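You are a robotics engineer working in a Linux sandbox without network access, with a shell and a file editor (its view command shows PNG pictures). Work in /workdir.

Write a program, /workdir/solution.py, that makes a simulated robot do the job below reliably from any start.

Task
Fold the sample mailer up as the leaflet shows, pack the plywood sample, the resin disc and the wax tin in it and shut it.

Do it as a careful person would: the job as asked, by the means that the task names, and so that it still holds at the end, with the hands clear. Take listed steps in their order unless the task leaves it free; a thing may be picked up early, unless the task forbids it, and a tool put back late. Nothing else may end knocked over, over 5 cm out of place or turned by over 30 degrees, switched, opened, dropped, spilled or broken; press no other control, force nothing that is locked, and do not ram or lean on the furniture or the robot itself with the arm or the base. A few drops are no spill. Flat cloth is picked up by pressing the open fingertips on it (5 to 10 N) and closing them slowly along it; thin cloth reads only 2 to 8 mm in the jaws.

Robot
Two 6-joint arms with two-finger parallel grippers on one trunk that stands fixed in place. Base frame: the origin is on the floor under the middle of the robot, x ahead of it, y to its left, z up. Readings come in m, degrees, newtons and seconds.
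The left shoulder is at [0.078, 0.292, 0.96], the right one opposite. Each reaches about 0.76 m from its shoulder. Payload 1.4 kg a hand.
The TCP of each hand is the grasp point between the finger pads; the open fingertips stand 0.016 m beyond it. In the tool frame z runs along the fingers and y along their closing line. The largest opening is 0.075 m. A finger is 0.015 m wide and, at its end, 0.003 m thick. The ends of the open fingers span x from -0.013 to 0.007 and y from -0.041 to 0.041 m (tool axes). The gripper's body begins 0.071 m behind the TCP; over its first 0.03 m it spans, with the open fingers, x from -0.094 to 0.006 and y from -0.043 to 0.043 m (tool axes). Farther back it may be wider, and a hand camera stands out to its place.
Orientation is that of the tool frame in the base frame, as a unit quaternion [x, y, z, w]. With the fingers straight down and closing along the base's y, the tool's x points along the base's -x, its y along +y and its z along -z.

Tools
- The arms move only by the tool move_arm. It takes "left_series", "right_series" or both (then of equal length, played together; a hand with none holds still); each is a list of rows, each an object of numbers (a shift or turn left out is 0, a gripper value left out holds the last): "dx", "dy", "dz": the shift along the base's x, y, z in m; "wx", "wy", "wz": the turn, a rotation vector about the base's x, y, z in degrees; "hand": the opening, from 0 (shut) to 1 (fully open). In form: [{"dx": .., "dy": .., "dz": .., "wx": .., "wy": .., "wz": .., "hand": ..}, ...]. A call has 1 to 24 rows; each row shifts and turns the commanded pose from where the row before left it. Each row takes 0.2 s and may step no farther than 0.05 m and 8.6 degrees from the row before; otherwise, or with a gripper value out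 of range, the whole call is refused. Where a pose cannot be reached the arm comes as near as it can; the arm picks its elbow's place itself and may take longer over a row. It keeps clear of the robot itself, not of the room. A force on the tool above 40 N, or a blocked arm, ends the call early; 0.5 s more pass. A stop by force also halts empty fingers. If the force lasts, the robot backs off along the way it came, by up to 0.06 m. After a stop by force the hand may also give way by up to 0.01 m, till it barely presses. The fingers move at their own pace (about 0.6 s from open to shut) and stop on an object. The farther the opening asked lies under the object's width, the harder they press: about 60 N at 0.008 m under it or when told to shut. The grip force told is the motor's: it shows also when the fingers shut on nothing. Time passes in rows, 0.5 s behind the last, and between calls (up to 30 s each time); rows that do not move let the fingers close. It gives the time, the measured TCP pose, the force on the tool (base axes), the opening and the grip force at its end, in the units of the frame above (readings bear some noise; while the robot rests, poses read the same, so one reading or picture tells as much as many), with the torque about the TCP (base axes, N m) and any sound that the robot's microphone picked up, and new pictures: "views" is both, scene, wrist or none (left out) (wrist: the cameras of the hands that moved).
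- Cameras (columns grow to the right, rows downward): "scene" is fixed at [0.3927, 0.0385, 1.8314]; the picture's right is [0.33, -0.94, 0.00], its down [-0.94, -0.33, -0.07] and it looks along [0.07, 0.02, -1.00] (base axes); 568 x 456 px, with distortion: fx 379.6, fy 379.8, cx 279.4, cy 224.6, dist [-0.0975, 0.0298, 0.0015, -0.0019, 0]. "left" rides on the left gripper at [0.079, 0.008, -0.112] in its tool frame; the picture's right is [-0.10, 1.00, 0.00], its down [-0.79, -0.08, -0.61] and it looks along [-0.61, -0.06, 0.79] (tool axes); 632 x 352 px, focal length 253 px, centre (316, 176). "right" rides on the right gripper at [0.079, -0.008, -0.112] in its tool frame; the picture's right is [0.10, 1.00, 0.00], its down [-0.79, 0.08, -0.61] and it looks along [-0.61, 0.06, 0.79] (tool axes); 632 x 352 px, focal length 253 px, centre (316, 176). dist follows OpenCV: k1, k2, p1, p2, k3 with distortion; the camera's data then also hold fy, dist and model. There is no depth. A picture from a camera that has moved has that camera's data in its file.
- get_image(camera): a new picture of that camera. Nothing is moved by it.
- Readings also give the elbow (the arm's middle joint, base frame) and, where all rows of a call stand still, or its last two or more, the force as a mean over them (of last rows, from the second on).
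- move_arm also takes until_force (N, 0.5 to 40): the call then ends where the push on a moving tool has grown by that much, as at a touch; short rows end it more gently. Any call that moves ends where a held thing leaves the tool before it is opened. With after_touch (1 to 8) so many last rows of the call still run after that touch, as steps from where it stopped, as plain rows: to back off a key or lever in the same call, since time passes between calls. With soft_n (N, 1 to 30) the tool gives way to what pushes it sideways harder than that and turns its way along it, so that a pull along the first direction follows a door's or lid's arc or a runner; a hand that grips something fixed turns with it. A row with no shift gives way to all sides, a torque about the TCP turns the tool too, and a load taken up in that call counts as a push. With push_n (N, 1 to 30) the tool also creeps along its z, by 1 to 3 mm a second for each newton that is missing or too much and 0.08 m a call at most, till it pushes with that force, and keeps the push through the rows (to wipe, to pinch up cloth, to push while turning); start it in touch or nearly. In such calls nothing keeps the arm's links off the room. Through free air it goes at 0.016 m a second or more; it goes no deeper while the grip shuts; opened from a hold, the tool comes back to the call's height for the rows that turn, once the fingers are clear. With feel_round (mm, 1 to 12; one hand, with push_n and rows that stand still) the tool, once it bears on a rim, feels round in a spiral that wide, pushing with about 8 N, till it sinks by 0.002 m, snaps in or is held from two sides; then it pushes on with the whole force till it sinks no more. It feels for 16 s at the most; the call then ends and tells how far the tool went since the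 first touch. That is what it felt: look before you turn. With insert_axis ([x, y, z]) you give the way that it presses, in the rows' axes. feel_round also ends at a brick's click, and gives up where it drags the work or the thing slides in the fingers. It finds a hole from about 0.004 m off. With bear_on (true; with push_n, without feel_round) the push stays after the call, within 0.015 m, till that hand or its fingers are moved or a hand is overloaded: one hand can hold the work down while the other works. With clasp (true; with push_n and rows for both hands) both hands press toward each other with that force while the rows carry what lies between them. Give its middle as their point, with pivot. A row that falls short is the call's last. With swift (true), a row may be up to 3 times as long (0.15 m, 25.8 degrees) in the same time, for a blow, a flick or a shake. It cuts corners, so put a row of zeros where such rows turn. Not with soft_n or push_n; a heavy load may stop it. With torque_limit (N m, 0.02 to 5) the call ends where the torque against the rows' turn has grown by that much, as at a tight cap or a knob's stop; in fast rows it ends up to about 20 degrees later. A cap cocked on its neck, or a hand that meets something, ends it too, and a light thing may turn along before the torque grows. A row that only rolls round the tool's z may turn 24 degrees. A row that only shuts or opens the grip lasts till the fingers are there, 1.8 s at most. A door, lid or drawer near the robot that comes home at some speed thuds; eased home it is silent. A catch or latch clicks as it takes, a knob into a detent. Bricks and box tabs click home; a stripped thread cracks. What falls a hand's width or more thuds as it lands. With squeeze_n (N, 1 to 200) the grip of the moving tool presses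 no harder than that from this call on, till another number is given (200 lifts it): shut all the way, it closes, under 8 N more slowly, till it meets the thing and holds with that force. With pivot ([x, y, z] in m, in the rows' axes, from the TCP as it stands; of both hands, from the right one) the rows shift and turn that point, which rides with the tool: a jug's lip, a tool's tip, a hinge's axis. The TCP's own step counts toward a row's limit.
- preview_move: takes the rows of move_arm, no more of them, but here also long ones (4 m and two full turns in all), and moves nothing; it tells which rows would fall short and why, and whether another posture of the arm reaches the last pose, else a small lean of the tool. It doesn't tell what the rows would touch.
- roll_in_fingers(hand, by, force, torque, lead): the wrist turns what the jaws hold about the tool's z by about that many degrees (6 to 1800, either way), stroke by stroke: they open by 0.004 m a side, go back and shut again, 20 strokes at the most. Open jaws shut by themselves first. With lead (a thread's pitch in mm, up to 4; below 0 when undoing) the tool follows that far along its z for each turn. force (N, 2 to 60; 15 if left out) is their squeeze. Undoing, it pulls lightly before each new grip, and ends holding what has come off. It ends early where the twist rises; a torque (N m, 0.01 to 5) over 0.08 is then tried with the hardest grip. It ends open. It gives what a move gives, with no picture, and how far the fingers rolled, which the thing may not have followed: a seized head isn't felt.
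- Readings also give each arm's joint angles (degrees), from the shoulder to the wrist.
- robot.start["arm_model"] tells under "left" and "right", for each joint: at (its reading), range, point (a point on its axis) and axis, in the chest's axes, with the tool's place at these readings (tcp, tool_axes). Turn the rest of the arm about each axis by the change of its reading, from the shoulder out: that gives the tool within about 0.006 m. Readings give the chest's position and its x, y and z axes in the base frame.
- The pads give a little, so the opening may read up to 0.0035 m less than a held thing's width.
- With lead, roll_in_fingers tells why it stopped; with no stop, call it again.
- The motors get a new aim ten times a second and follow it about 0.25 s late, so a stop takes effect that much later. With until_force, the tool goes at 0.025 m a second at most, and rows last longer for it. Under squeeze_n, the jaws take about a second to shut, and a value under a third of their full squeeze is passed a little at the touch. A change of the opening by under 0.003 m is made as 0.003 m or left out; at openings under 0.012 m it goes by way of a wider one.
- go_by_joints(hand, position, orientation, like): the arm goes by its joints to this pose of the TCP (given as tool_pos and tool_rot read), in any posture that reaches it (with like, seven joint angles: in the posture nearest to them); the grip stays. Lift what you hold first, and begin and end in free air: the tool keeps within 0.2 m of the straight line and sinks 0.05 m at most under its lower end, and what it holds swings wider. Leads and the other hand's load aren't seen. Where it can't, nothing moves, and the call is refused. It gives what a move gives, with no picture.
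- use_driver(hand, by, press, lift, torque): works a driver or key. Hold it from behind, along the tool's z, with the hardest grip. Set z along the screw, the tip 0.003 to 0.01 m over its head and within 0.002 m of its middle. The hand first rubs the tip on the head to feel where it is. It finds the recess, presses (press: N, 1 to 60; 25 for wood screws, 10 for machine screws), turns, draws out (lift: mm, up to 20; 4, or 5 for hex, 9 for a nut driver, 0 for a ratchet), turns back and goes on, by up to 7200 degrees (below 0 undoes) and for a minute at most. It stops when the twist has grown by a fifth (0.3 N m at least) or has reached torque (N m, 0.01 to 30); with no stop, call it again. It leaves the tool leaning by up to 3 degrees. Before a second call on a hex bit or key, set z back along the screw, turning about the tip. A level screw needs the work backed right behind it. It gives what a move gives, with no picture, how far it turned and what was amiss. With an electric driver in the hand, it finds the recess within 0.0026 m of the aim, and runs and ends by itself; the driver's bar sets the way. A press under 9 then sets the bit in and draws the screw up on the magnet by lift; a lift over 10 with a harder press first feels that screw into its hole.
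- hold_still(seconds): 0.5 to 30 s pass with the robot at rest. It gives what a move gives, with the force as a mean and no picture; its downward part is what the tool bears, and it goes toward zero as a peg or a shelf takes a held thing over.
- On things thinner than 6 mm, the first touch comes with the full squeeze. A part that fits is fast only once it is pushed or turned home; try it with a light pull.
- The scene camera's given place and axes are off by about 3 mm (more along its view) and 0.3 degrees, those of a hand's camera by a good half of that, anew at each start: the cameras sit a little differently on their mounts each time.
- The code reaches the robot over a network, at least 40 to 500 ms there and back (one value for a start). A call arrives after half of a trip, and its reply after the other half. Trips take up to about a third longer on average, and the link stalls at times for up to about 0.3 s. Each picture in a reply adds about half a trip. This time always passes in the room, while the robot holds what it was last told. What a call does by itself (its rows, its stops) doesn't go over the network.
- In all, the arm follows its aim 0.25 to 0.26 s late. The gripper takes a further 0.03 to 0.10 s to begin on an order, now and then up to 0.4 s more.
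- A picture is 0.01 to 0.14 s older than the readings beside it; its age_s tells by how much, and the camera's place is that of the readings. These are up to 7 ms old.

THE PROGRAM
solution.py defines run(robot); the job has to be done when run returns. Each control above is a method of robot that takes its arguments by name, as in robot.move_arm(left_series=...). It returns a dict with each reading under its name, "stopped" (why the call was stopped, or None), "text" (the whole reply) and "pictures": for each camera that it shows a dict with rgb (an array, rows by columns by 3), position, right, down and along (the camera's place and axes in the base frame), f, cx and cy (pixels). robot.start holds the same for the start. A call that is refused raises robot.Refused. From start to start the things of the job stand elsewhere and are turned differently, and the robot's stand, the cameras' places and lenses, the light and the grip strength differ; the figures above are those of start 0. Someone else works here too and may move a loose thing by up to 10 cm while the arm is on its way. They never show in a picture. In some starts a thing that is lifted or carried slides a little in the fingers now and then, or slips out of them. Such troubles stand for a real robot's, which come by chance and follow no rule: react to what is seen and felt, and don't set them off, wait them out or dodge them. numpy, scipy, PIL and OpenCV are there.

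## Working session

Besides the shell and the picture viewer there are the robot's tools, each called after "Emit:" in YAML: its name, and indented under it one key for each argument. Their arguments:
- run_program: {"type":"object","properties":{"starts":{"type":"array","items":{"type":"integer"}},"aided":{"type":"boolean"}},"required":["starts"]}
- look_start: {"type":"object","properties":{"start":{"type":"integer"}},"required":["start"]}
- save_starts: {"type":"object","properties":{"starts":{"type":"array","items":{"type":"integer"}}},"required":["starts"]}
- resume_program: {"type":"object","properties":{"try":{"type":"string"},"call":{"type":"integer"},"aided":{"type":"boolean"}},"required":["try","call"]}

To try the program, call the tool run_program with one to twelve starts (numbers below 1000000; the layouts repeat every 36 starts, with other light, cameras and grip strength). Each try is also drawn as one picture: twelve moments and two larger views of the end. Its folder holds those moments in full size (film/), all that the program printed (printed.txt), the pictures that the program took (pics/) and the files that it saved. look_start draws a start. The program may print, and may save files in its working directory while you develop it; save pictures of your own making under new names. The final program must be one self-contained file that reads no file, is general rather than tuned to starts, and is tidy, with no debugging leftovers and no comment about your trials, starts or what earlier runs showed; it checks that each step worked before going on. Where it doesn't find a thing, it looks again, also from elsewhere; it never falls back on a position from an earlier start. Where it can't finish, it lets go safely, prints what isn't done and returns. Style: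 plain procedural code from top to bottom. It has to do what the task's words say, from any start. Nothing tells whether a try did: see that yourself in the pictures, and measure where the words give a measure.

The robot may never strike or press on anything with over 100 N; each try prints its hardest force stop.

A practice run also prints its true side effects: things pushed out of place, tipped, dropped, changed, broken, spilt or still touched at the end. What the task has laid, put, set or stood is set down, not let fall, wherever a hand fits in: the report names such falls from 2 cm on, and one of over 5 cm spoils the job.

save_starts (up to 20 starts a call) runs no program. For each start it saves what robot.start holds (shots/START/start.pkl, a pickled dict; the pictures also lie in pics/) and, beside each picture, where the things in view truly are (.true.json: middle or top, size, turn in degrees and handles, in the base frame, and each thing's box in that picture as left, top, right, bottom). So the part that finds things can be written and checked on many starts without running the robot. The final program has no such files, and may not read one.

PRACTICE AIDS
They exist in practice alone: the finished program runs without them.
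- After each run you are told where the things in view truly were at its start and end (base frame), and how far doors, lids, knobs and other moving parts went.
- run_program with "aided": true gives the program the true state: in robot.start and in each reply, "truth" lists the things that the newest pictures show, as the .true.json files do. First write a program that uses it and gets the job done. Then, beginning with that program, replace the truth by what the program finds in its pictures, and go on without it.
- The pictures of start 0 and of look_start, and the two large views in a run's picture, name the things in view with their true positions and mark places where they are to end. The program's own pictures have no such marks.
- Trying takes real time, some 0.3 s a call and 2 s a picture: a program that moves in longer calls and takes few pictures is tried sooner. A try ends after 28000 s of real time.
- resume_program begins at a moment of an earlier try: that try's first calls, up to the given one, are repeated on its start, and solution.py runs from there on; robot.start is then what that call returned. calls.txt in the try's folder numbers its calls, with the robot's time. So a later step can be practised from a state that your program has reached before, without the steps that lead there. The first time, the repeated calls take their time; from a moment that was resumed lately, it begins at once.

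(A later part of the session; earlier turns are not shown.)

```bash
cd /workdir && cat src/b_see.py src/d_find.py
```

```text
# ---------------------------------------------------------------- seeing
# One state vector, with its covariance, holds the mailer's pose and creases, the offsets of each arm's joints, the
# errors of the cameras' mounts, and the play that is new in each picture. Every picture refines it.

POSE = slice(0, 3)
FOLDS = slice(3, 19)
OFFSETS = {"left": slice(19, 25), "right": slice(25, 31)}
MOUNT = {"left": slice(31, 37), "right": slice(37, 43), "scene": slice(43, 49)}
PLAY = slice(49, 55)


def start_state():
    spread = np.zeros(55)
    spread[POSE], spread[FOLDS], spread[PLAY] = (10, 10, 3), 0.3, (0.3, 0.3, 0.3, 0.6, 0.6, 0.6)
    spread[MOUNT["scene"]] = 0.3, 0.3, 0.3, 3, 3, 4
    for hand in HANDS:
        spread[OFFSETS[hand]] = 0.5, 0.5, 0.7, 2, 2, 2.5
        spread[MOUNT[hand]] = 0.2, 0.2, 0.2, 1.6, 1.6, 1.6
    S.update(x=np.zeros(55), cov=np.diag(spread ** 2), grey={}, sighted=set())


def folds():
    return dict(zip(CREASES, S["x"][FOLDS]))


def reset(index, value, spread):
    S["x"][index] = value
    S["cov"][index, :] = S["cov"][:, index] = 0
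    S["cov"][index, index] = spread ** 2


def expect(angles, spread):
    """Says where creases should stand now, and how sure that is."""
    for name, angle in angles.items():
        reset(FOLDS.start + CREASES.index(name), angle, spread)


def may_have_slid(distance, angle):
    S["cov"][POSE, POSE] += np.diag([distance, distance, angle]) ** 2


def mailer_frame():
    x, y, yaw = S["x"][POSE]
    return turn([0, 0, yaw]), np.array([x, y, TABLE])


def joints(hand):
    return np.delete(np.array(S["reply"][hand + "_joint angles"], float), 2)


def read_pose(hand):
    reply = S["reply"]
    return np.array(reply[hand + "_tool_pos"]) * 1000, Rotation.from_quat(reply[hand + "_tool_rot"]).as_matrix()


def true_arm(hand):
    """The arm as it truly stands: its reading, put right by the joints' offsets."""
    position, tool = read_pose(hand)
    plain, plain_tool, _, _ = forward(hand, joints(hand))
    true, true_tool, points, axes = forward(hand, joints(hand) + S["x"][OFFSETS[hand]])
    return position + true - plain, true_tool @ plain_tool.T @ tool, points, axes


def camera(name, picture):
    """Where the camera truly is, and the twists (state index, axis, point) by which the state moves it."""
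    axes = np.array([picture["right"], picture["down"], picture["along"]], float).T
    place, mount, twists = np.array(picture["position"]) * 1000, S["x"][MOUNT[name]], []
    if name in HANDS:
        position, tool = read_pose(name)
        true, true_tool, points, joint_axes = true_arm(name)
        play = S["x"][PLAY]
        r = turn(play[:3]) @ true_tool @ tool.T
        place, axes = true + play[3:] + r @ (place - position), r @ axes
        twists += [(OFFSETS[name].start + j, joint_axes[j], points[j]) for j in range(6)]
        twists += [(PLAY.start + j, np.eye(3)[j % 3], true if j < 3 else None) for j in range(6)]
    twists += [(MOUNT[name].start + j, axes[:, j % 3], place if j < 3 else None) for j in range(6)]
    return {"place": place + axes @ mount[3:], "axes": axes @ turn(mount[:3]), "twists": twists,
            "f": np.array([picture["f"], picture.get("fy", picture["f"])]),
            "centre": np.array([picture["cx"], picture["cy"]]), "dist": picture.get("dist"),
            "shape": picture["rgb"].shape[:2]}


def project(cam, points):
    local = (points - cam["place"]) @ cam["axes"]
    flat = local[..., :2] / np.maximum(local[..., 2:], 5.0)
    if cam["dist"] is not None:
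        k1, k2, p1, p2, k3 = cam["dist"]
        x, y = flat[..., 0], flat[..., 1]
        r2 = np.minimum(x * x + y * y, 1.6)
        gain = 1 + k1 * r2 + k2 * r2 ** 2 + k3 * r2 ** 3
        flat = np.stack([x * gain + 2 * p1 * x * y + p2 * (r2 + 2 * x * x),
                         y * gain + p1 * (r2 + 2 * y * y) + 2 * p2 * x * y], -1)
    return flat * cam["f"] + cam["centre"]


def sample(image, pixels):
    pixels = np.clip(pixels, -9000, 9000).astype(np.float32)
    return cv2.remap(image, pixels[..., 0], pixels[..., 1], cv2.INTER_LINEAR, borderValue=np.nan)


def paint(mask, cam, points, convex=True):
    """Fills the picture of a polygon, or of a convex body, as far as it lies before the camera."""
    depth = (points - cam["place"]) @ cam["axes"][:, 2] - 10
    kept = []
    for i in range(len(points)):
        if depth[i] >= 0:
            kept.append(points[i])
        for j in range(i) if convex else [(i + 1) % len(points)]:
            if depth[i] * depth[j] < 0:
                kept.append(points[i] + (points[j] - points[i]) * depth[i] / (depth[i] - depth[j]))
    if len(kept) > 2:
        pixels = np.round(np.clip(project(cam, np.array(kept)), -20000, 20000) * 4).astype(np.int32)
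        cv2.fillPoly(mask, [cv2.convexHull(pixels) if convex else pixels], 1, shift=2)


def robot_mask(name, cam):
    """The pixels that the robot's own arms may cover."""
    mask = np.zeros(cam["shape"], np.uint8)
    ball = np.array([[x, y, z] for x in (-1, 0, 1) for y in (-1, 0, 1) for z in (-1, 0, 1) if (x + y + z) % 2], float)
    ball /= np.linalg.norm(ball, axis=1)[:, None]
    for hand in HANDS:
        position, tool, points, axes = true_arm(hand)
        for piece in hand_hulls(S["reply"][hand + "_opening"] * 1000):
            paint(mask, cam, position + (piece + (hand != name) * 3 * np.sign(piece - piece.mean(0))) @ tool.T)
        if hand != name:
            rods = [(points[1], points[2], 55), (points[2], points[3], 55), (points[3], points[4], 70),
                    (points[4], position + tool @ [-44, 0, -110], 50),
                    (points[4], points[4] + 65 * SIDE[hand] * axes[4], 48),
                    (position + tool @ [0, 0, -125], position + tool @ [85, 0, -118], 22)]
            for a, b, radius in rods:
                paint(mask, cam, np.vstack([a + radius * ball, b + radius * ball]))
    if name in HANDS:
        mask[255:, 170:470] = 1
    else:
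        paint(mask, cam, np.array([[x, y, z] for x in (-130, 168) for y in (-400, 400) for z in (850, 920)], float))
    return cv2.dilate(mask, np.ones((9, 9) if name in HANDS else (3, 3))) > 0


def view_of(name, picture):
    """A picture's camera and its logarithmic colours, NaN behind the robot."""
    cam = camera(name, picture)
    logs = np.log(cv2.GaussianBlur(picture["rgb"].astype(np.float32), (0, 0), 0.7) + 2)
    logs[robot_mask(name, cam)] = np.nan
    return {"name": name, "cam": cam, "logs": logs}


def from_above(view, xs, ys, height=0.0):
    """The view's colours on a level grid: rows along x, columns along y."""
    points = np.stack([*np.meshgrid(xs, ys, indexing="ij"), np.full((len(xs), len(ys)), TABLE + height)], -1)
    logs = sample(view["logs"], project(view["cam"], points))
    logs[(points - view["cam"]["place"]) @ view["cam"]["axes"][:, 2] < 25] = np.nan
    return logs


def hues(view, logs):
    """How much redder than blue, and greener than red, these colours are than the table: the same in shade."""
    if view["name"] not in S["grey"]:
        table = from_above(view, np.arange(360, 550, 4), np.arange(-440, 440, 4)).reshape(-1, 3)
        table = table[table.min(1) > 3.4] @ np.array([[1, -1], [0, 1], [-1, 0]])
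        if len(table) < 300:
            return np.zeros((2, *logs.shape[:-1]), np.float32) * np.nan
        S["grey"][view["name"]] = np.median(table[abs(table[:, 0] - np.percentile(table[:, 0], 15)) < 0.13], 0)
    red, green = S["grey"][view["name"]].astype(np.float32)
    return logs[..., 0] - logs[..., 2] - red, logs[..., 1] - logs[..., 0] - green


def card_map(view, logs):
    """1 on card, 0 on the grey table, NaN behind the robot."""
    card = np.clip(hues(view, logs)[0] / 0.38, 0, 1)
    card[logs.max(-1) < 3] = 0
    return card


def silhouette(cam, angles):
    """The pixels that the mailer covers with its creases at these angles, and the panels' frames."""
    r, origin = mailer_frame()
    frames = [(r @ a, r @ b + origin) for a, b in panel_frames(angles).values()]
    mask = np.zeros(cam["shape"], np.uint8)
    for (a, b), (_, _, _, corners) in zip(frames, PANELS.values()):
        for face in (-CARD / 2, CARD / 2):
            paint(mask, cam, (corners + [0, 0, face]) @ a.T + b, convex=False)
    return mask, frames


def outline(cam):
    """The points of the mailer's outline in this view: places, pixels, outward directions, sample numbers."""
    mask, frames = silhouette(cam, folds())
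    turns, shifts = np.array([a for a, _ in frames])[EDGE_PANEL], np.array([b for _, b in frames])[EDGE_PANEL]
    points = np.einsum("nij,nj->ni", turns, EDGE) + shifts
    outward, face = np.einsum("nij,nj->ni", turns, EDGE_NORMAL), turns[:, :, 2]
    pixels = project(cam, points)
    along = project(cam, points + np.cross(face, outward)) - pixels
    stride = np.linalg.norm(along, axis=1) + 1e-9
    normals = np.c_[along[:, 1], -along[:, 0]] / stride[:, None]
    normals *= np.sign(((project(cam, points + outward) - pixels) * normals).sum(1))[:, None]
    points = points + face * CARD / 2 * np.sign(((project(cam, points + face) - pixels) * normals).sum(1))[:, None]
    pixels = project(cam, points)
    beyond = sample(mask.astype(np.float32), pixels[:, None] + normals[:, None] * np.array([2.5, 5])[:, None])
    seen = np.flatnonzero((beyond.max(1) < 0.3) & ((points - cam["place"]) @ cam["axes"][:, 2] > 25) & (stride > 0.1))
    return points[seen], pixels[seen], normals[seen], seen


def slopes(cam, points, pixels, normals, seen):
    """How far each outline point moves along its direction, in pixels, for each element of the state."""
    gradient = np.stack([((project(cam, points + 0.1 * e) - pixels) * normals).sum(1) / 0.1 for e in np.eye(3)], 1)
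    r, origin = mailer_frame()
    frames = panel_frames(folds())
    table = np.zeros((len(points), len(S["x"])))
    table[:, :2] = gradient[:, :2]
    table[:, 2] = np.radians(np.cross(points - origin, gradient)[:, 2])
    for k, name in enumerate(CREASES):
        (a, b), (_, point, axis, _) = frames[name], PANELS[name]
        lever = points - origin - r @ (a @ point + b)
        table[:, FOLDS.start + k] = np.radians(np.cross(lever, gradient) @ (r @ a @ axis)) * CARRIED[k, seen]
    for index, axis, point in cam["twists"]:
        table[:, index] = -(gradient @ axis if point is None else np.radians(np.cross(points - point, gradient) @ axis))
    return table


def find_edges(card, pixels, normals, reach):
    """The nearest step from card to no card along each direction, within reach: its distance and strength."""
    steps = np.arange(-reach.max() - 2, reach.max() + 2.1, 0.5)
    profile = sample(card, pixels[:, None] + steps[None, :, None] * normals[:, None])
    drop, steps = np.nan_to_num(profile[:, :-8] - profile[:, 8:]), steps[4:-4]
    best = (drop * (abs(steps) <= reach[:, None]) * (1 - 0.3 * abs(steps) / reach[:, None])).argmax(1)
    strength = drop[np.arange(len(best)), best] * (abs(steps[best]) <= reach)
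    weight = np.clip(drop - 0.6 * strength[:, None], 0, 1) * (abs(np.arange(len(steps)) - best[:, None]) < 7)
    return (weight * steps).sum(1) / (weight.sum(1) + 1e-9), strength


def refine(name, picture, card, prior, reaches):
    """Fits the state to the picture's edges. Returns the information matrix and the matched share and count."""
    inverse_cov = np.linalg.inv(S["cov"])
    information, share, count = inverse_cov, 0.0, 0
    for limit in reaches:
        cam = camera(name, picture)
        points, pixels, normals, seen = outline(cam)
        if len(seen) < 8:
            return inverse_cov, 0.0, 0
        table = slopes(cam, points, pixels, normals, seen)
        reach = np.clip(2.5 * np.sqrt(((table @ S["cov"]) * table).sum(1)) + 2, 3, limit)
        gap, strength = find_edges(card, pixels, normals, reach)
        found, step = strength > 0.35, np.zeros(len(prior))
        for _ in range(4):
            weight = found * 0.3 / (1 + ((gap - table @ step) / np.maximum(0.8, reach / 4)) ** 2)
            information = inverse_cov + table.T @ (table * weight[:, None])
            step = np.linalg.solve(information, table.T @ (weight * gap) + inverse_cov @ (prior - S["x"]))
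        S["x"] = S["x"] + step
        visible = np.isfinite(sample(card, pixels[:, None] + normals[:, None] * np.array([-3, 3])[:, None]).sum(1))
        count = int((found & (abs(gap - table @ step) < 1.8)).sum())
        share = count / max(1, visible.sum())
    return information, share, count


def rough_aim(name, picture, card):
    """A first guess at a wrist's offsets, from a search for the turn that puts card inside the outline."""
    cam = camera(name, picture)
    points, pixels, normals, seen = outline(cam)
    table = slopes(cam, points, pixels, normals, seen)[:, OFFSETS[name]][:, 3:]
    guesses = np.stack(np.meshgrid(*[np.arange(-7, 7.1, 1.0)] * 3), -1).reshape(-1, 3)
    moved = pixels + (guesses @ table.T)[..., None] * normals
    score = np.nansum(sample(card, moved - 6 * normals) - sample(card, moved + 6 * normals), 1)
    S["x"][OFFSETS[name]][3:] += guesses[np.argmax(score - 0.2 * (guesses ** 2).sum(1))]


def sight_fingers(hand, picture):
    """Finds how the camera sits on its mount, from where the open fingers show in its picture."""
    dark = -np.log(cv2.GaussianBlur(picture["rgb"].astype(np.float32).mean(2), (0, 0), 0.6) + 8)
    position, tool, _, _ = true_arm(hand)
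    shift = S["x"][MOUNT[hand]][3:]
    for reach in (10.0, 7.0, 4.0, 3.0, 2.0):
        cam, points, normals = camera(hand, picture), [], []
        for side in (1, -1):
            corners = position + (FINGER_END + [0, S["reply"][hand + "_opening"] * 500, 0]) * [1, side, 1] @ tool.T
            pixels = project(cam, corners)
            ring = cv2.convexHull(pixels.astype(np.float32), returnPoints=False)[:, 0]
            for i, j in zip(ring, np.roll(ring, -1)):
                run, length = pixels[j] - pixels[i], np.linalg.norm(pixels[j] - pixels[i])
                count = max(1, int(length / 3)) if min(i, j) < 4 else 0
                points += [corners[i] + (corners[j] - corners[i]) * (k + 0.5) / count for k in range(count)]
                normals += [np.array([run[1], -run[0]]) / length] * count
        points, normals = np.array(points), np.array(normals)
        pixels = project(cam, points)
        table = np.stack([((project(cam, points - axis) - pixels) * normals).sum(1) for axis in cam["axes"].T], 1)
        gap, strength = find_edges(dark, pixels, normals, np.full(len(points), reach))
        weight = (strength > 0.15) / (1 + (gap / (reach / 2)) ** 2)
        shift += np.linalg.solve(table.T @ (table * weight[:, None]) + 0.2 * np.eye(3),
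                                 table.T @ (weight * gap) - 0.2 * shift)
    for j in range(3):
        reset(MOUNT[hand].start + 3 + j, shift[j], 0.5 if weight.mean() > 0.5 else 1.6)


def use_picture(name, picture):
    """Refines the state from one picture; says which share of the outline in view lay where it should."""
    first = name in HANDS and name not in S["sighted"]
    for j, spread in enumerate((0.3, 0.3, 0.3, 0.6, 0.6, 0.6)):
        reset(PLAY.start + j, 0.0, spread)
    if first:
        sight_fingers(name, picture)
    view = view_of(name, picture)
    card, prior = card_map(view, view["logs"]), S["x"].copy()
    if first:
        rough_aim(name, picture, card)
    information, share, count = refine(name, picture, card, prior, (24, 18, 13, 9, 6, 4, 3, 3))
    if share < 0.5 or count < 20:
        S["x"] = prior
        return 0.0
    S["cov"] = np.linalg.inv(information)
    S["sighted"].add(name)
    return share


def coverage(pictures, guesses):
    """For each set of angles, how much more card than table the mailer would cover in the pictures."""
    scores = np.zeros(len(guesses))
    for name, picture in pictures.items():
        view = view_of(name, picture)
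        cam = view["cam"]
        area = min(np.linalg.norm(cam["place"] - mailer_frame()[1]) / cam["f"][0], 1.5) ** 2
        evidence = area * np.nan_to_num(2 * card_map(view, view["logs"]) - 1)
        scores += [evidence[silhouette(cam, {**folds(), **guess})[0] > 0].sum() for guess in guesses]
    return scores


def belief():
    return {"x": S["x"].copy(), "cov": S["cov"].copy()}


def recall(state):
    S.update(x=state["x"].copy(), cov=state["cov"].copy())


def use_pictures(pictures, guesses):
    """Refines the state from several pictures, starting from a guess if that explains them far better.

    Returns the share of the outline that was matched in each."""
    def fit(guess):
        recall(before)
        expect(guess, 6)
        return [use_picture(name, picture) for name, picture in pictures.items()]

    before = belief()
    shares = fit({})
    if not guesses:
        return shares
    scores, kept = coverage(pictures, [{}, *guesses]), belief()
    if scores.max() > scores[0] + 350:
        note('guess', guesses[scores[1:].argmax()], round(scores.max() - scores[0]))
        return fit(guesses[scores[1:].argmax()])
    if min(shares) < 0.7:
        recall(before)
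        anew = fit(guesses[coverage(pictures, guesses).argmax()])
        note('rival', shares, anew, round(coverage(pictures, [{}])[0] - scores[0]))
        if coverage(pictures, [{}])[0] - scores[0] + 1500 * (sum(anew) - sum(shares)) > 350:
            return anew
        recall(kept)
    return shares


def photo(name):
    reply = S["robot"].get_image(camera=name)
    S["clicks"] += reply["text"].count("click")
    return reply["pictures"][name]


def shoot(name):
    return view_of(name, photo(name))


def look(*names, guesses=()):
    """Takes new pictures and refines the state from them; returns the share of outline matched in each.

    guesses are the ways in which creases may stand if the last step went wrong. A mailer that is not where it
    was is sought all over the table."""
    pictures, before = {name: photo(name) for name in names}, belief()
    shares = use_pictures(pictures, guesses)
    if names[0] != "scene" and shares[0] < 0.6:
        recall(before)
        may_have_slid(6, 2)
        return look("scene", *names, guesses=guesses)
    if names[0] == "scene" and shares[0] < 0.8:
        near = belief()
        recall(before)
        if find_mailer(view_of("scene", pictures["scene"])) > 0.3:
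            anew = use_pictures(pictures, guesses)
            note('sought', S["x"][POSE], np.array(anew) * 100, 'near', near["x"][POSE], np.array(shares) * 100)
            if anew[0] > max(0.8, shares[0] + 0.1):
                return anew
        recall(near)
    return shares


# ---------------------------------------------------------------- finding things on the table

PLY, DISC, TIN = "plywood sample", "resin disc", "wax tin"
SIZE = {PLY: (45, 70), DISC: (44, 44), TIN: (48, 48)}
HEIGHT = {PLY: 18, DISC: 16, TIN: 18}
CELL = 4.0
XS, YS = np.arange(0, 930, CELL), np.arange(-660, 661, CELL)


def filled(shape, polygons):
    """A mask of polygons that are given in rows and columns."""
    mask = np.zeros(shape, np.uint8)
    for polygon in polygons:
        cv2.fillPoly(mask, [np.round(polygon[:, 1::-1] * 8).astype(np.int32)], 1, shift=3)
    return mask


def shadow_of_mailer(cam, yaw, height=0.0):
    """The mailer's panels as the camera sees them against a level plane, counted from the mailer's origin."""
    origin, r = mailer_frame()[1], turn([0, 0, yaw])
    eye, polygons = cam["place"] - origin, []
    for (a, b), (_, _, _, corners) in zip(panel_frames(folds()).values(), PANELS.values()):
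        points = (corners @ a.T + b) @ r.T
        polygons.append(eye + (points - eye) * (eye[2] - height) / np.maximum(eye[2] - points[:, 2:], 15))
    return polygons


def find_mailer(view):
    """Searches the whole table for the mailer's outline and sets its pose; returns how well it fits, up to 1."""
    logs = from_above(view, XS, YS)
    evidence = np.nan_to_num(2 * card_map(view, logs) - 1)
    evidence[(XS < S.get("edge", 0))[:, None] | np.zeros(len(YS), bool)] = 0
    evidence, best = np.pad(evidence, 70), (-1.0,)
    for yaw in range(-180, 180, 4) if folds()["front"] < 15 else range(-138, -41, 4):
        inside = filled((141, 141), [polygon / CELL + 70 for polygon in shadow_of_mailer(view["cam"], yaw)])
        ring = cv2.dilate(inside, np.ones((11, 11))) - inside
        score = cv2.matchTemplate(evidence, np.float32(inside / inside.sum() - ring / ring.sum()), cv2.TM_CCORR) / 2
        i, j = np.unravel_index(score.argmax(), score.shape)
        best = max(best, (score[i, j], XS[i], YS[j], yaw))
    for index, spread in enumerate((6, 6, 3)):
        reset(index, best[1 + index], spread)
    return best[0]


def find_table_edge(views):
    """The x of the table's front edge: where the table's grey gives way to the floor and the robot's base."""
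    xs, ys, votes = np.arange(130, 420, 2.0), np.arange(-440, 441, CELL), 0
    for view in views:
        logs = from_above(view, xs, ys)
        red = hues(view, logs)[0]
        grey = abs(red) < 0.11
        level = np.median(logs[..., 1][grey & (xs > 330)[:, None]])
        votes += np.where(grey & (abs(logs[..., 1] - level) < 0.45), 1, np.where(red < 0.32, -1, 0)).sum(1)
    return xs[np.cumsum(votes).argmin()]


def find_leaflet(view):
    """A mask of the table where the leaflet stands."""
    logs = from_above(view, XS, YS)
    red, far = hues(view, logs)[0], (XS > 500)[:, None]
    level = np.median(logs[..., 1][(abs(red) < 0.11) & (abs(XS - 480) < 90)[:, None] & (abs(YS) < 400)])
    white = cv2.morphologyEx(np.uint8(far & (logs[..., 1] > level + 0.3) & (red < 0.25)), cv2.MORPH_OPEN,
                             np.ones((3, 3)))
    count, labels, stats, _ = cv2.connectedComponentsWithStats(cv2.dilate(white, np.ones((5, 5))))
    if count < 2 or stats[1:, 4].max() < 600:
        return np.zeros(white.shape, np.uint8)
    cells = np.argwhere((labels == 1 + stats[1:, 4].argmax()) & (white > 0))
    return filled(white.shape, [cv2.convexHull(cells.astype(np.int32))[:, 0].astype(float)])


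def footprint(item, yaw):
    """The item's outline about its middle."""
    width, length = SIZE[item]
    if item == PLY:
        points = np.array([[-1, -1], [1, -1], [1, 1], [-1, 1]]) * [width / 2, length / 2]
    else:
        points = np.array([[cos(a), sin(a)] for a in range(0, 360, 15)]) * width / 2
    return points @ turn([0, 0, yaw])[:2, :2].T


def free_room(without=()):
    """For each cell of the table, the distance to the leaflet or the nearest sample."""
    taken = S["leaflet"] | filled(S["leaflet"].shape, [(footprint(item, yaw) + [x - XS[0], y - YS[0]]) / CELL
                                                       for item, (x, y, yaw) in S["items"].items()
                                                       if item not in without])
    return np.minimum(cv2.distanceTransform(1 - taken, cv2.DIST_L2, 5), 500) * CELL


def room_at(room, places):
    """The free room at places that are given as complex numbers."""
    return room[np.clip(np.round((places.real - XS[0]) / CELL).astype(int), 0, len(XS) - 1),
                np.clip(np.round((places.imag - YS[0]) / CELL).astype(int), 0, len(YS) - 1)]


def item_map(item, view, xs, ys, height):
    """On a level grid, 1 where the colour is the item's, else 0, and NaN behind the robot."""
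    logs = from_above(view, xs, ys, height)
    red, green = hues(view, logs)
    if item == TIN:
        return np.clip((green - 0.15) / 0.3, 0, 1) * (logs[..., 1] > 3.3)
    if item == DISC:
        return np.clip((-green - 0.26) / 0.15, 0, 1) * (red > 0.5) * (logs[..., 0] > 3.6)
    corner, step = mailer_frame()[1] - [xs[0], ys[0], 0], xs[1] - xs[0]
    card = filled(red.shape, [(polygon + corner) / step
                              for polygon in shadow_of_mailer(view["cam"], S["x"][POSE][2], height)])
    card = cv2.dilate(card, np.ones((int(4 / step) * 2 + 1,) * 2)) > 0
    wood = np.where(card, (red + green - 0.255) / 0.05, (red - 0.12) / 0.15)
    return np.clip(wood, 0, 1) * (green > -0.36) * (red > 0.12) * (logs[..., 0] > 3.4)


def fit_item(item, view, near, reach, step, level, hidden):
    """The best match of an item's outline within reach of a place: its score, up to 1, and its x, y and yaw."""
    half, middle = int(66 / step), level + HEIGHT[item] / 2
    xs, ys = (np.arange(centre - reach - 66, centre + reach + 66.5, step) for centre in near[:2])
    evidence = np.nan_to_num(item_map(item, view, xs, ys, middle), nan=hidden).astype(np.float32)
    eye, best = view["cam"]["place"] - [*near[:2], TABLE], (-1.0,)
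    places = xs[:, None] + 1j * ys
    usable = ((room_at(free_room(SIZE), places) > 15) & (places.real > S["edge"])
              & (abs(places - 60 - 300j * np.sign(ys)) < 730))
    for yaw in [0] if item != PLY else np.arange(-90, 90, 6) if hidden == 0 else near[2] + np.arange(-8, 9):
        rims = [eye[:2] + (footprint(item, yaw) - eye[:2]) * (eye[2] - middle) / max(eye[2] - z, 20)
                for z in (level, level + HEIGHT[item])]
        hull = cv2.convexHull(np.float32(np.vstack(rims)))[:, 0]
        inside = filled((2 * half + 1,) * 2, [hull * (1 - step / 50) / step + half])
        ring = cv2.dilate(inside, cv2.getStructuringElement(cv2.MORPH_ELLIPSE, (int(9 / step) * 2 + 1,) * 2)) - inside
        score = cv2.matchTemplate(evidence, np.float32(inside / inside.sum() - ring / ring.sum()), cv2.TM_CCORR)
        score *= usable[half:-half, half:-half]
        i, j = np.unravel_index(score.argmax(), score.shape)
        best = max(best, (score[i, j], xs[i + half], ys[j + half], yaw))
    return best[0], np.array(best[1:], float)


def find_item(item, view, near=(440, 0), reach=560, level=0.0):
    """Where an item lies in this view: how well it fits, up to 1, and its x, y and yaw."""
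    score, place = fit_item(item, view, near, reach, 3.0, level, 0.0)
    return score, fit_item(item, view, place, 12, 1.0, level, 0.5)[1]


def find_in_box(item, view):
    """As find_item, on the box's floor. That has the plywood's hue, so the plywood is found by its light top."""
    origin = mailer_frame()[1]
    if item != PLY:
        return find_item(item, view, origin, 75, CARD)
    xs, ys = origin[0] + np.arange(-80, 81), origin[1] + np.arange(-125, 126)
    light = from_above(view, xs, ys, CARD + HEIGHT[PLY])[..., 1]
    light, best = np.nan_to_num(light, nan=np.nanmedian(light)), (-1.0,)
    for yaw in S["x"][POSE][2] + np.arange(-30, 31, 3):
        top = filled((101, 101), [footprint(PLY, yaw) + 50])
        rim, ring = top - cv2.erode(top, np.ones((7, 7))), cv2.dilate(top, np.ones((7, 7))) - top
        score = cv2.matchTemplate(light, np.float32(rim / rim.sum() - ring / ring.sum()), cv2.TM_CCORR)
        i, j = np.unravel_index(score.argmax(), score.shape)
        best = max(best, (score[i, j], xs[i + 50], ys[j + 50], yaw))
    return 1.5 * best[0], np.array(best[1:])
```

```bash
cd /workdir && cat src/f_fold.py
```

```text
# ---------------------------------------------------------------- folding

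def check(crease, *names, slid=3.0):
    """Looks how a crease stands after it was bent, and where the mailer has slid to."""
    may_have_slid(slid, slid / 2.5)
    shares = look("scene", *names, guesses=[{crease: angle} for angle in range(0, 111, 10)])
    say('check ' + crease); est()
    if max(shares) < 0.5:
        raise Trouble("the mailer does not look as it should")
    return folds()[crease]


def stand_by(**places):
    """Takes the hands to places beside the mailer, each given as for at(), and makes sure how the mailer lies."""
    for _ in range(5):
        before = S["x"][POSE].copy()
        move(220, **{hand: way_to(hand, at(hand, *place), 110) for hand, place in places.items()})
        may_have_slid(2, 1)
        if look("scene", *HANDS)[0] < 0.55:
            search_mailer()
        elif not put_right() and abs(S["x"][POSE] - before).max() < 15:
            return
    raise Trouble("the mailer does not stay where the hands can work on it")


def put_right():
    """Moves a mailer that has strayed back to where both hands can work on it; says whether it did."""
    goal = np.array([max(WORK_X, S["edge"] + 60), 0, -90])
    off = S["x"][POSE] - goal
    astray = abs(off[1]) > 55 or abs(off[2]) > 11
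    if folds()["front"] < 15:
        if astray or abs(S["x"][0] - blank_goal()[0]) > 20:
            slide_blank()
            return True
    elif folds()["front"] < 55:
        if abs(off[0]) > 14:
            shove_blank(-off[0])
            return True
    elif astray or not 382 < S["x"][0] < max(430, goal[0] + 16):
        slide_box(goal)
        return True
    return False


def shove_blank(way):
    """Shoves the blank away from the chest, or towards it, by the edges of both side walls."""
    sense = np.sign(way)
    tool, ahead = held(70, 14, 60) if way > 0 else held(90, 30, -90), mailer_frame()[0] @ [0, sense, 0]
    move(**{hand: way_to(hand, at(hand, (190, -60 * sense, 7), tool), 100) for hand in HANDS})
    for hand in HANDS:
        press(hand, 8, 3)
    move(60, **{hand: [shifted(aimed(hand), ahead * (abs(way) + 14) - [0, 0, 2])] for hand in HANDS})
    move(**{hand: [shifted(aimed(hand), -28 * ahead + [0, 0, rise]) for rise in (5, 100)] for hand in HANDS})
    S["x"][0] += way
    check("front", *HANDS, slid=8)


def grip_front(hand, force=24):
    """Takes the front wall between the jaws and presses the box on the table."""
    tool, y = held(180, 14, 0), -47.5 - 42 * cos(folds()["front"])
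    go(hand, at(hand, (63, y - 12, 100), tool, 36), at(hand, (56, y, 72), tool, 36), at(hand, (48, y, 38), tool, 36))
    go(hand, at(hand, (48, y, 38), tool))
    press(hand, force, 5)
    say('front gripped', hand)


def free_front(hand):
    go(hand, shifted(aimed(hand), [0, 0, true_arm(hand)[0][2] - aimed(hand)[0][2]]))
    go(hand, (*aimed(hand)[:2], 30))
    let_go(hand, 55)


def slide_box(goal):
    """Slides the box to a pose by its front wall."""
    hand = "left" if S["x"][1] > 0 else "right"
    move(220, **{OTHER[hand]: way_to(OTHER[hand], aside(OTHER[hand]), 130),
                 hand: way_to(hand, at(hand, (165, -50, 130), held(160, 20, 0), 36), 130)})
    grip_front(hand, 5)
    tip = tip_of(hand)
    S["x"][POSE] = goal
    go(hand, at(hand, tip, held(180, 14, 0)), speed=50)
    free_front(hand)
    go(hand, at(hand, (165, -50, 130), held(160, 20, 0), 36))
    check("front", hand, slid=8)


def poke(hand, name, y, tool, pushes, lift, enough):
    """Gets a flat panel to stand off the table, by a push on its edge and a quick lift through two places."""
    def pad(x, z):
        return at(hand, (x, y, z), tool, 60, -1)

    edge = 135.5 if name == "wing" else 219.0
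    go(hand, pad(edge + 8, 45))
    look(hand)
    for push in pushes:
        go(hand, pad(edge + 7, 5))
        press(hand, 10, 4)
        touch = level = tip_of(hand, -1)[2]
        for depth in (-5, 5, 13, push - 5, push):
            go(hand, pad(edge - depth, level), speed=40)
            level = max(touch - 2.5, level + np.clip((lift_force(hand) - 7) / 5, -1, 2.5))
        say(f'push {push} touch {touch:.1f} level {level:.1f}', hand, finger=-1)
        go(hand, pad(lift[0][0] - push, lift[0][1] + touch), pad(lift[1][0], lift[1][1] + touch), speed=250)
        wait(2)
        say('up', hand, finger=-1)
        go(hand, pad(edge, lift[1][1]), pad(edge + 12, 45))
        expect({hand + " " + name: 16}, 12)
        if name == "top":
            expect({hand + " outer": 2, hand + " inner": 2}, 3)
        may_have_slid(1.5, 0.7)
        look(hand)
        say('free', hand, finger=-1); est()
        if free_edge(hand, "wing" if name == "wing" else "inner", edge)[2] > enough:
            return
    raise Trouble(f"the {hand} {name} does not come up")


def free_edge(hand, panel, x):
    """Where the point of a panel is now that lay at this x when flat."""
    r, shift = panel_frames(own_folds(hand))["right " + panel]
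    return r @ [x, 160 if panel == "wing" else 0, 0] + shift


def lid_tool(angle):
    return held(*[np.interp(angle, [0, 40, 75, 110, 146], values) for values in
                  ([65, 62, 85, 130, 170], [52, 52, 48, 42, 35], [-25, -27, -10, 10, 20])])


def too_far(hand):
    """How far the flat wing lies beyond easy reach. The hands lean to the front the more, the farther that is."""
    x, y, _ = at(hand, (100, 166, 0), DOWN)[0]
    return np.clip(np.hypot(x - 60, y - 300 * SIDE[hand]) - 560, 0, 50)


def lift_by_wing(hand, crease, angle):
    """Slides a finger under the raised wing to its root, and bends the blank up about a crease that is held down."""
    far = too_far(hand)
    tool, y = held(80 - 0.25 * far, 54, -12 - 0.25 * far), 165 - 0.2 * far

    def root(lift, x=80):
        return at(hand, turn([lift, 0, 0]) @ [x, y - crease, 0] + [0, crease, 0], tool)

    go(hand, at(hand, (150, y, 60), tool), at(hand, (146, y, 5), tool))
    go(hand, at(hand, (89, y, 5), tool), speed=60)
    say('wedged', hand)
    go(hand, root(5, 84), *map(root, np.linspace(12, angle, 7)), speed=120)
    wait(3)
    say('lifted', hand)
    go(hand, *map(root, np.linspace(angle, 22, 6)[1:]))
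    go(hand, root(18, 150))


def own_folds(hand, **changes):
    """The creases' angles with this hand's end of the box taken as the right one."""
    angles = {name.replace(hand, "right"): angle for name, angle in folds().items() if OTHER[hand] not in name}
    return {**angles, **{name if name in PANELS else "right " + name.replace("_", " "): angle
                         for name, angle in changes.items()}}


def ear_tool(name, angle):
    if name == "front ear":
        return held(45, 33, -10)
    return held(*[np.interp(angle, [0, 45, 90, 120, 155], values) for values in
                  ([45, 45, 45, 48, 55], [43, 41, 42, 42, 42], [-15, -18, -55, -80, -92])])


def fold_ear(hand, name):
    """Sweeps an ear round till it nearly lies on its wall, so that it springs back to square."""
    def pose(angle, gap=0.0):
        return against(hand, "right " + name, (122, -64 if name == "front ear" else 66),
                       own_folds(hand, **{name: angle}), ear_tool(name, angle), gap)

    r, _ = mailer_frame()
    outward = r @ [-SIDE[hand], 0, 0]
    start = folds()[hand + " " + name]
    go(hand, shifted(pose(start, 10), 50 * outward + [0, 0, 50]), pose(start, 10))
    say('before', hand)
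    follow(hand, map(pose, (25, 50, 75, 100, 122, 142, 157, 160)))
    wait(3)
    say('held', hand)
    go(hand, *[pose(angle, 4) for angle in (135, 110, 85, 65)])
    go(hand, shifted(pose(65, 4), 50 * outward + [0, 0, 50]))
    expect({hand + " " + name: 92}, 8)


def push_front(hand, angles, seconds):
    """Bends the front wall in through these angles."""
    tool = held(180, 38, 0)

    def pose(angle, gap=0.0):
        spot = (38, -46.5 - np.interp(angle, [28, 60, 90], [26, 38, 47]))
        return against(hand, "front", spot, own_folds(hand, front=angle), tool, gap, level=True)

    start = folds()["front"]
    go(hand, shifted(pose(start, 12), [0, 0, 50]), pose(start, 12))
    follow(hand, map(pose, angles), mailer_frame()[0] @ [0, 12 if start < 50 else 3, 0])
    wait(seconds)
    say('held', hand)
    go(hand, *[pose(angle, 4) for angle in (130, 110, 90, 70) if angle < angles[-1]])
    go(hand, at(hand, (100, -100, 90), tool))
    expect({"front": 81}, 4)


def push_back(hand, angles, seconds):
    """Bends the back wall in through these angles, by a push on the far corner of the flap."""
    def pose(angle, gap=0.0):
        bent = np.interp(angle, [start, start + 20], [0, 10 if start < 55 else 4])
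        return against(hand, "flap", (64, 215), own_folds(hand, back=angle, lid=bent), lid_tool(angle), gap)

    start, outward = folds()["back"], mailer_frame()[0] @ [-SIDE[hand], 0, 0]
    go(hand, at(hand, (200, 60, 150), lid_tool(start)), shifted(pose(start, 14), 100 * outward), pose(start, 14))
    follow(hand, map(pose, angles))
    wait(seconds)
    say('held', hand)
    go(hand, *[pose(angle, 4) for angle in (125, 105, 85, 65) if angle < angles[-1]])
    go(hand, shifted(pose(65, 4), 110 * outward))
    expect({"back": 79, "lid": 2}, 4)


def flatten_wing(hand):
    """Pinches the wing that served as a handle flat against the lid, so that the side wall can roll past it."""
    r, shift = panel_frames(folds())["lid"]
    tool = turn([folds()["back"] + folds()["lid"] - 90, 0, 0]) @ held(180, 55, 0)

    def jaws(x, ahead, opening):
        return at(hand, r @ [x, 152, CARD / 2 + ahead] + shift, tool, opening)

    go(hand, at(hand, (190, 20, 130), held(160, 50, 0), 56), jaws(160, 12, 56), jaws(76, 12, 56))
    go(hand, jaws(76, 0, 0))
    wait(3)
    say('wing pinched', hand)
    go(hand, jaws(76, 6, 44))
    go(hand, jaws(160, 6, 44), at(hand, (190, 0, 130), held(130, 36, 0), 44))
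    expect({hand + " wing": 14}, 6)


def tilted(tilt, lean=30):
    """Jaws across a side wall, the hand tilted outward, and leaning to the front to keep clear of the lid."""
    return turn([0, tilt, 0]) @ held(90, lean, -90)


def crease_side(hand):
    """Stands a side's inner wall up by a push on its edge, and bends it far back, so that it stays square."""
    def pad(x, z, tilt):
        return at(hand, (x, -20, z), tilted(tilt, 26), 70, -1)

    if free_edge(hand, "inner", 219)[2] < 14:
        poke(hand, "top", -20, tilted(6, 26), (24, 26, 28, 28, 30, 32), [(210, 30), (175, 62)], 9)
    x, _, z = free_edge(hand, "inner", 219)
    z = max(6, z - 8)
    go(hand, pad(x + 12, z, 20), pad(x - 3, z, 20))
    go(hand, pad(194, max(z, 26), 20), pad(181, 46, 20), pad(163, 56, 22))
    go(hand, pad(147, 47, 28), pad(129, 41, 32), pad(113, 31, 35), pad(107, 20, 35))
    wait(3)
    say('over', hand, finger=-1)
    go(hand, pad(125, 36, 35), pad(150, 48, 28), pad(180, 45, 10), pad(195, 100, 10))
    expect({hand + " top": 88, hand + " inner": 5, hand + " outer": 2}, 6)


def raise_side(hand):
    """Lifts the outer wall by the standing inner wall, so that it stays off the table."""
    def grip(outer, opening=0.0):
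        tilt = -0.1 * outer
        tip = 98.2 + 58 * cos(outer) + 36 * sin(tilt), -14, 1.3 + 58 * sin(outer) + 36 * cos(tilt)
        return at(hand, tip, tilted(tilt), opening)

    go(hand, shifted(grip(0, 44), [0, 0, 60]), grip(0, 44))
    go(hand, grip(0), squeeze_n=30)
    say('gripped', hand)
    go(hand, *map(grip, (15, 30, 45, 60, 76)))
    wait(2)
    say('raised', hand)
    go(hand, *map(grip, (60, 45)))
    go(hand, grip(45, 50), squeeze_n=200)
    go(hand, at(hand, (135, -15, 125), tilted(0), 46), at(hand, (190, -15, 120), tilted(25), 46))
    expect({hand + " outer": 42, hand + " top": 66, hand + " inner": 0}, 8)


def across(hand, x, z, opening=0.0):
    return at(hand, (x, 0, z), tilted(0, 32), opening)


def roll_side(hand):
    """Takes the side's top between the jaws, rolls it over the ears and squeezes it; False where it is blocked."""
    def jaws(x, z, tilt, opening):
        return at(hand, (x, np.interp(z, [10, 38], [0, -8]) if tilt < 10 else -8 - tilt / 6, z),
                  tilted(tilt, 32 - tilt / 7), opening, -1)

    go(hand, jaws(215, 50, 52, 54), jaws(176, 18, 52, 54), jaws(150, 15, 52, 54))
    say('before', hand, finger=-1)
    if not follow(hand, [jaws(*values) for values in (
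            (134, 28, 52, 54), (115, 43, 52, 54), (100, 48, 50, 54), (99, 48, 38, 54), (100, 44, 20, 52),
            (102, 38, 2, 48), (103, 24, 0, 44), (103, 12, 0, 40))]):
        say('BLOCKED', hand, finger=-1)
        go(hand, across(hand, 100, 95, 54))
        return False
    go(hand, across(hand, 89, 12, 30))
    go(hand, across(hand, 89, 12), squeeze_n=200)
    go(hand, across(hand, 94, 12))
    tab(hand, 'squeezed')
    return True


def drag_inner(hand, wall):
    """Draws the inner wall down with the jaws closed lightly across the side; a hard grip would clamp it."""
    for _ in range(6):
        go(hand, across(hand, wall, 30, 20))
        go(hand, across(hand, wall, 30), squeeze_n=17)
        if S["reply"][hand + "_grip_force"] < 25:
            break
    for z in (24, 18, 12, 7):
        if not go(hand, across(hand, wall, z), speed=35) or lift_force(hand) > 27:
            break
    tab(hand, 'dragged 17')
    go(hand, (*aimed(hand)[:2], 20), squeeze_n=200)


def seat_tab(hand):
    """Works the squeezed inner wall down till its tab clicks into the slot, and then right home."""
    clicks, wall = S["clicks"], tip_of(hand)[0]
    go(hand, across(hand, wall, 12, 20))
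    for _ in range(4):
        drag_inner(hand, wall)
        if S["clicks"] > clicks:
            drag_inner(hand, wall)
            break
    go(hand, across(hand, wall, max(20, tip_of(hand)[2]), 30))
    tab(hand, 'open')
    go(hand, at(hand, (wall, -7, 78), tilted(0), 30), at(hand, (wall, -10, 90), tilted(0), 30))


def lift_walls(holder, worker):
    """Gives the front and back creases a first bend, lifting the blank by a wing of the lid."""
    stand_by(**{holder: ((90, 90, 110), held(120, 24, -45), 60), worker: ((170, 130, 100), held(90, 22, -77), 60)})
    if folds()["back"] > 28:
        return
    far = too_far(worker)
    if folds()[worker + " wing"] < 25:
        hold(holder, (58, 128), held(120, 24 + 0.1 * far, -45 - 0.3 * far))
        poke(worker, "wing", 166 - 0.2 * far, held(90, 22 + 0.22 * far, -77), (22, 23, 25, 25, 27, 29),
             [(130, 22), (101, 36)], 19)
    for crease, y, spot, tool, angle, enough in (
            ("front", -46.5, (-10, -59), held(175, 16 + 0.1 * far, -40 - 0.3 * far), 74, 22),
            ("back", 46.5, (45, 20), held(180, 34, -15), 87, 35)):
        if folds()[crease] > enough:
            continue
        for more in (0, 5, 9):
            go(holder, shifted(aimed(holder), [0, 0, 50]), at(holder, (50, 20, 90), tool))
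            hold(holder, spot, tool, 20)
            may_have_slid(2, 1)
            look(worker)
            lift_by_wing(worker, y, angle + more)
            go(holder, shifted(aimed(holder), [0, 0, 12]), speed=15)
            move(**{holder: [shifted(aimed(holder), [0, 0, 50])],
                    worker: [at(worker, (190, 90, 120), held(85, 30, -12))]})
            expect({crease: enough + 7, worker + " wing": 32}, 6)
            if check(crease, holder, worker, slid=10 if crease == "front" else 4) > enough:
                break
        else:
            raise Trouble(f"the {crease} wall does not lift")


def stand_walls(holder, worker):
    """Bends the front wall and then the back wall far in, so that they spring back upright."""
    for _ in range(3):
        stand_by(**{holder: ((150, 0, 100), held(160, 30, 0)), worker: ((190, -20, 110), held(130, 33, 0))})
        hold(holder, (45, 22), held(180, 30, 0), 30)
        go(worker, at(worker, (110, -112, 90), held(180, 36, 0)))
        may_have_slid(2, 1)
        look(worker)
        start = folds()["front"]
        push_front(worker, [start + 6, *[a for a in (48, 62, 77, 92, 107, 122, 136, 148, 150) if a > start + 10]], 8)
        let_go(holder, 70)
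        if check("front", worker) > 75:
            break
    else:
        raise Trouble("the front wall does not stand")
    for _ in range(3):
        stand_by(**{holder: ((150, 15, 110), held(120, 30, -5)), worker: ((200, -20, 120), held(130, 36, 0))})
        hold(holder, (150, 25), held(90, 30, -5), 28)
        start = folds()["back"]
        push_back(worker, [start + 10, *[a for a in (70, 90, 108, 124, 136, 143) if a > start + 15]], 8)
        let_go(holder, 70)
        if check("back", holder) > 74:
            break
    else:
        raise Trouble("the back wall does not stand")
    for _ in range(2):
        flatten_wing(worker)
        if check(worker + " wing", worker) < 19:
            break


def hold_bottom(holder, worker):
    """Presses the box down from inside, at the end that is not worked on."""
    tool = held(90, 31, -65)
    stand_by(**{holder: ((190, -22, 115), tool), worker: ((200, 0, 110), held(60, 35, -10))})
    go(holder, at(holder, (55, -18, 110), tool))
    hold(holder, (48, -2), tool, 25)
    may_have_slid(1, 0.5)


def leave_bottom(holder):
    tool = held(90, 31, -65)
    go(holder, *[at(holder, place, tool) for place in ((48, -4, 30), (50, -8, 80), (55, -18, 110), (190, -22, 115))])


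def fold_ears(worker):
    hold_bottom(OTHER[worker], worker)
    for name in ("back ear", "front ear"):
        for _ in range(3):
            fold_ear(worker, name)
            expect({wall: folds()[wall] for wall in ("front", "back")}, 4)
            if check(worker + " " + name, worker, slid=1) > 72:
                break
        else:
            raise Trouble(f"the {worker} {name} does not stay in")
    go(worker, at(worker, (200, 0, 110), held(60, 35, -10)))
    leave_bottom(OTHER[worker])


def square_walls(worker):
    """Nudges the front and back walls upright again, so that the ears lie where the side walls will come."""
    go(worker, at(worker, (200, 0, 130), held(70, 38, -10)))
    push_back(worker, (78, 88, 92), 1.5)
    go(worker, at(worker, (200, 0, 130), held(120, 38, 0)), at(worker, (130, -90, 110), held(180, 38, 0)))
    push_front(worker, (82, 89, 92), 1.5)
    go(worker, at(worker, (200, -40, 110), held(130, 20, 0)))
    say('squared')


def check_side(hand):
    """Looks how far a side has got: the angles of its outer wall and its top."""
    names = [hand + " " + name for name in ("outer", "top", "inner")]
    go(hand, at(hand, (190, -15, 110), tilted(15), 60))
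    may_have_slid(1.5, 0.7)
    look(hand, "scene", guesses=[dict(zip(names, angles)) for angles in (
        (0, 0, 0), (2, 25, 4), (2, 55, 5), (2, 88, 5), (20, 75, 3), (45, 55, 3), (46, 58, 58), (89, 72, 104))])
    say('side'); est()
    return folds()[names[0]], folds()[names[1]]


def lock_side(worker):
    """Stands a side's outer wall up and rolls its inner wall in, till the tab clicks or two tries have failed."""
    def of(*names):
        return [worker + " " + name for name in names]

    hold_bottom(OTHER[worker], worker)
    clicks, rolls, nudges = S["clicks"], 0, 0
    for _ in range(11):
        outer, top = check_side(worker)
        if outer < 28 and top < 62:
            crease_side(worker)
        elif outer < 28:
            raise_side(worker)
        elif not S["locked"] and nudges <= rolls + (folds()["back"] < 77):
            square_walls(worker)
            nudges += 1
        else:
            rolls += 1
            if roll_side(worker):
                seat_tab(worker)
            expect(dict(zip(of("outer", "top", "inner"), (89, 72, 104))), 8)
            if S["clicks"] > clicks or rolls == 2:
                break
    if S["clicks"] > clicks:
        S["locked"].append(worker)
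        expect(dict.fromkeys(of("outer", "top", "inner", "front ear", "back ear"), 90), 2)
        expect({"front": 88, "back": 87.5}, 2)
        go(worker, at(worker, (170, -10, 110), tilted(15)))
    else:
        check_side(worker)
    leave_bottom(OTHER[worker])
    may_have_slid(4, 1.5)
    expect({hand + " wing": folds()[hand + " wing"] for hand in HANDS}, 6)
    look("scene", *HANDS)
    say(f'locked {S["locked"]}'); est()


def lock_sides():
    """Locks both sides. One that will not click is tried again after the other, which squares the walls."""
    for worker in HANDS * 3:
        if worker not in S["locked"]:
            lock_side(worker)
    if len(S["locked"]) < 2:
        raise Trouble("a side wall's tab does not click into its slot")
```

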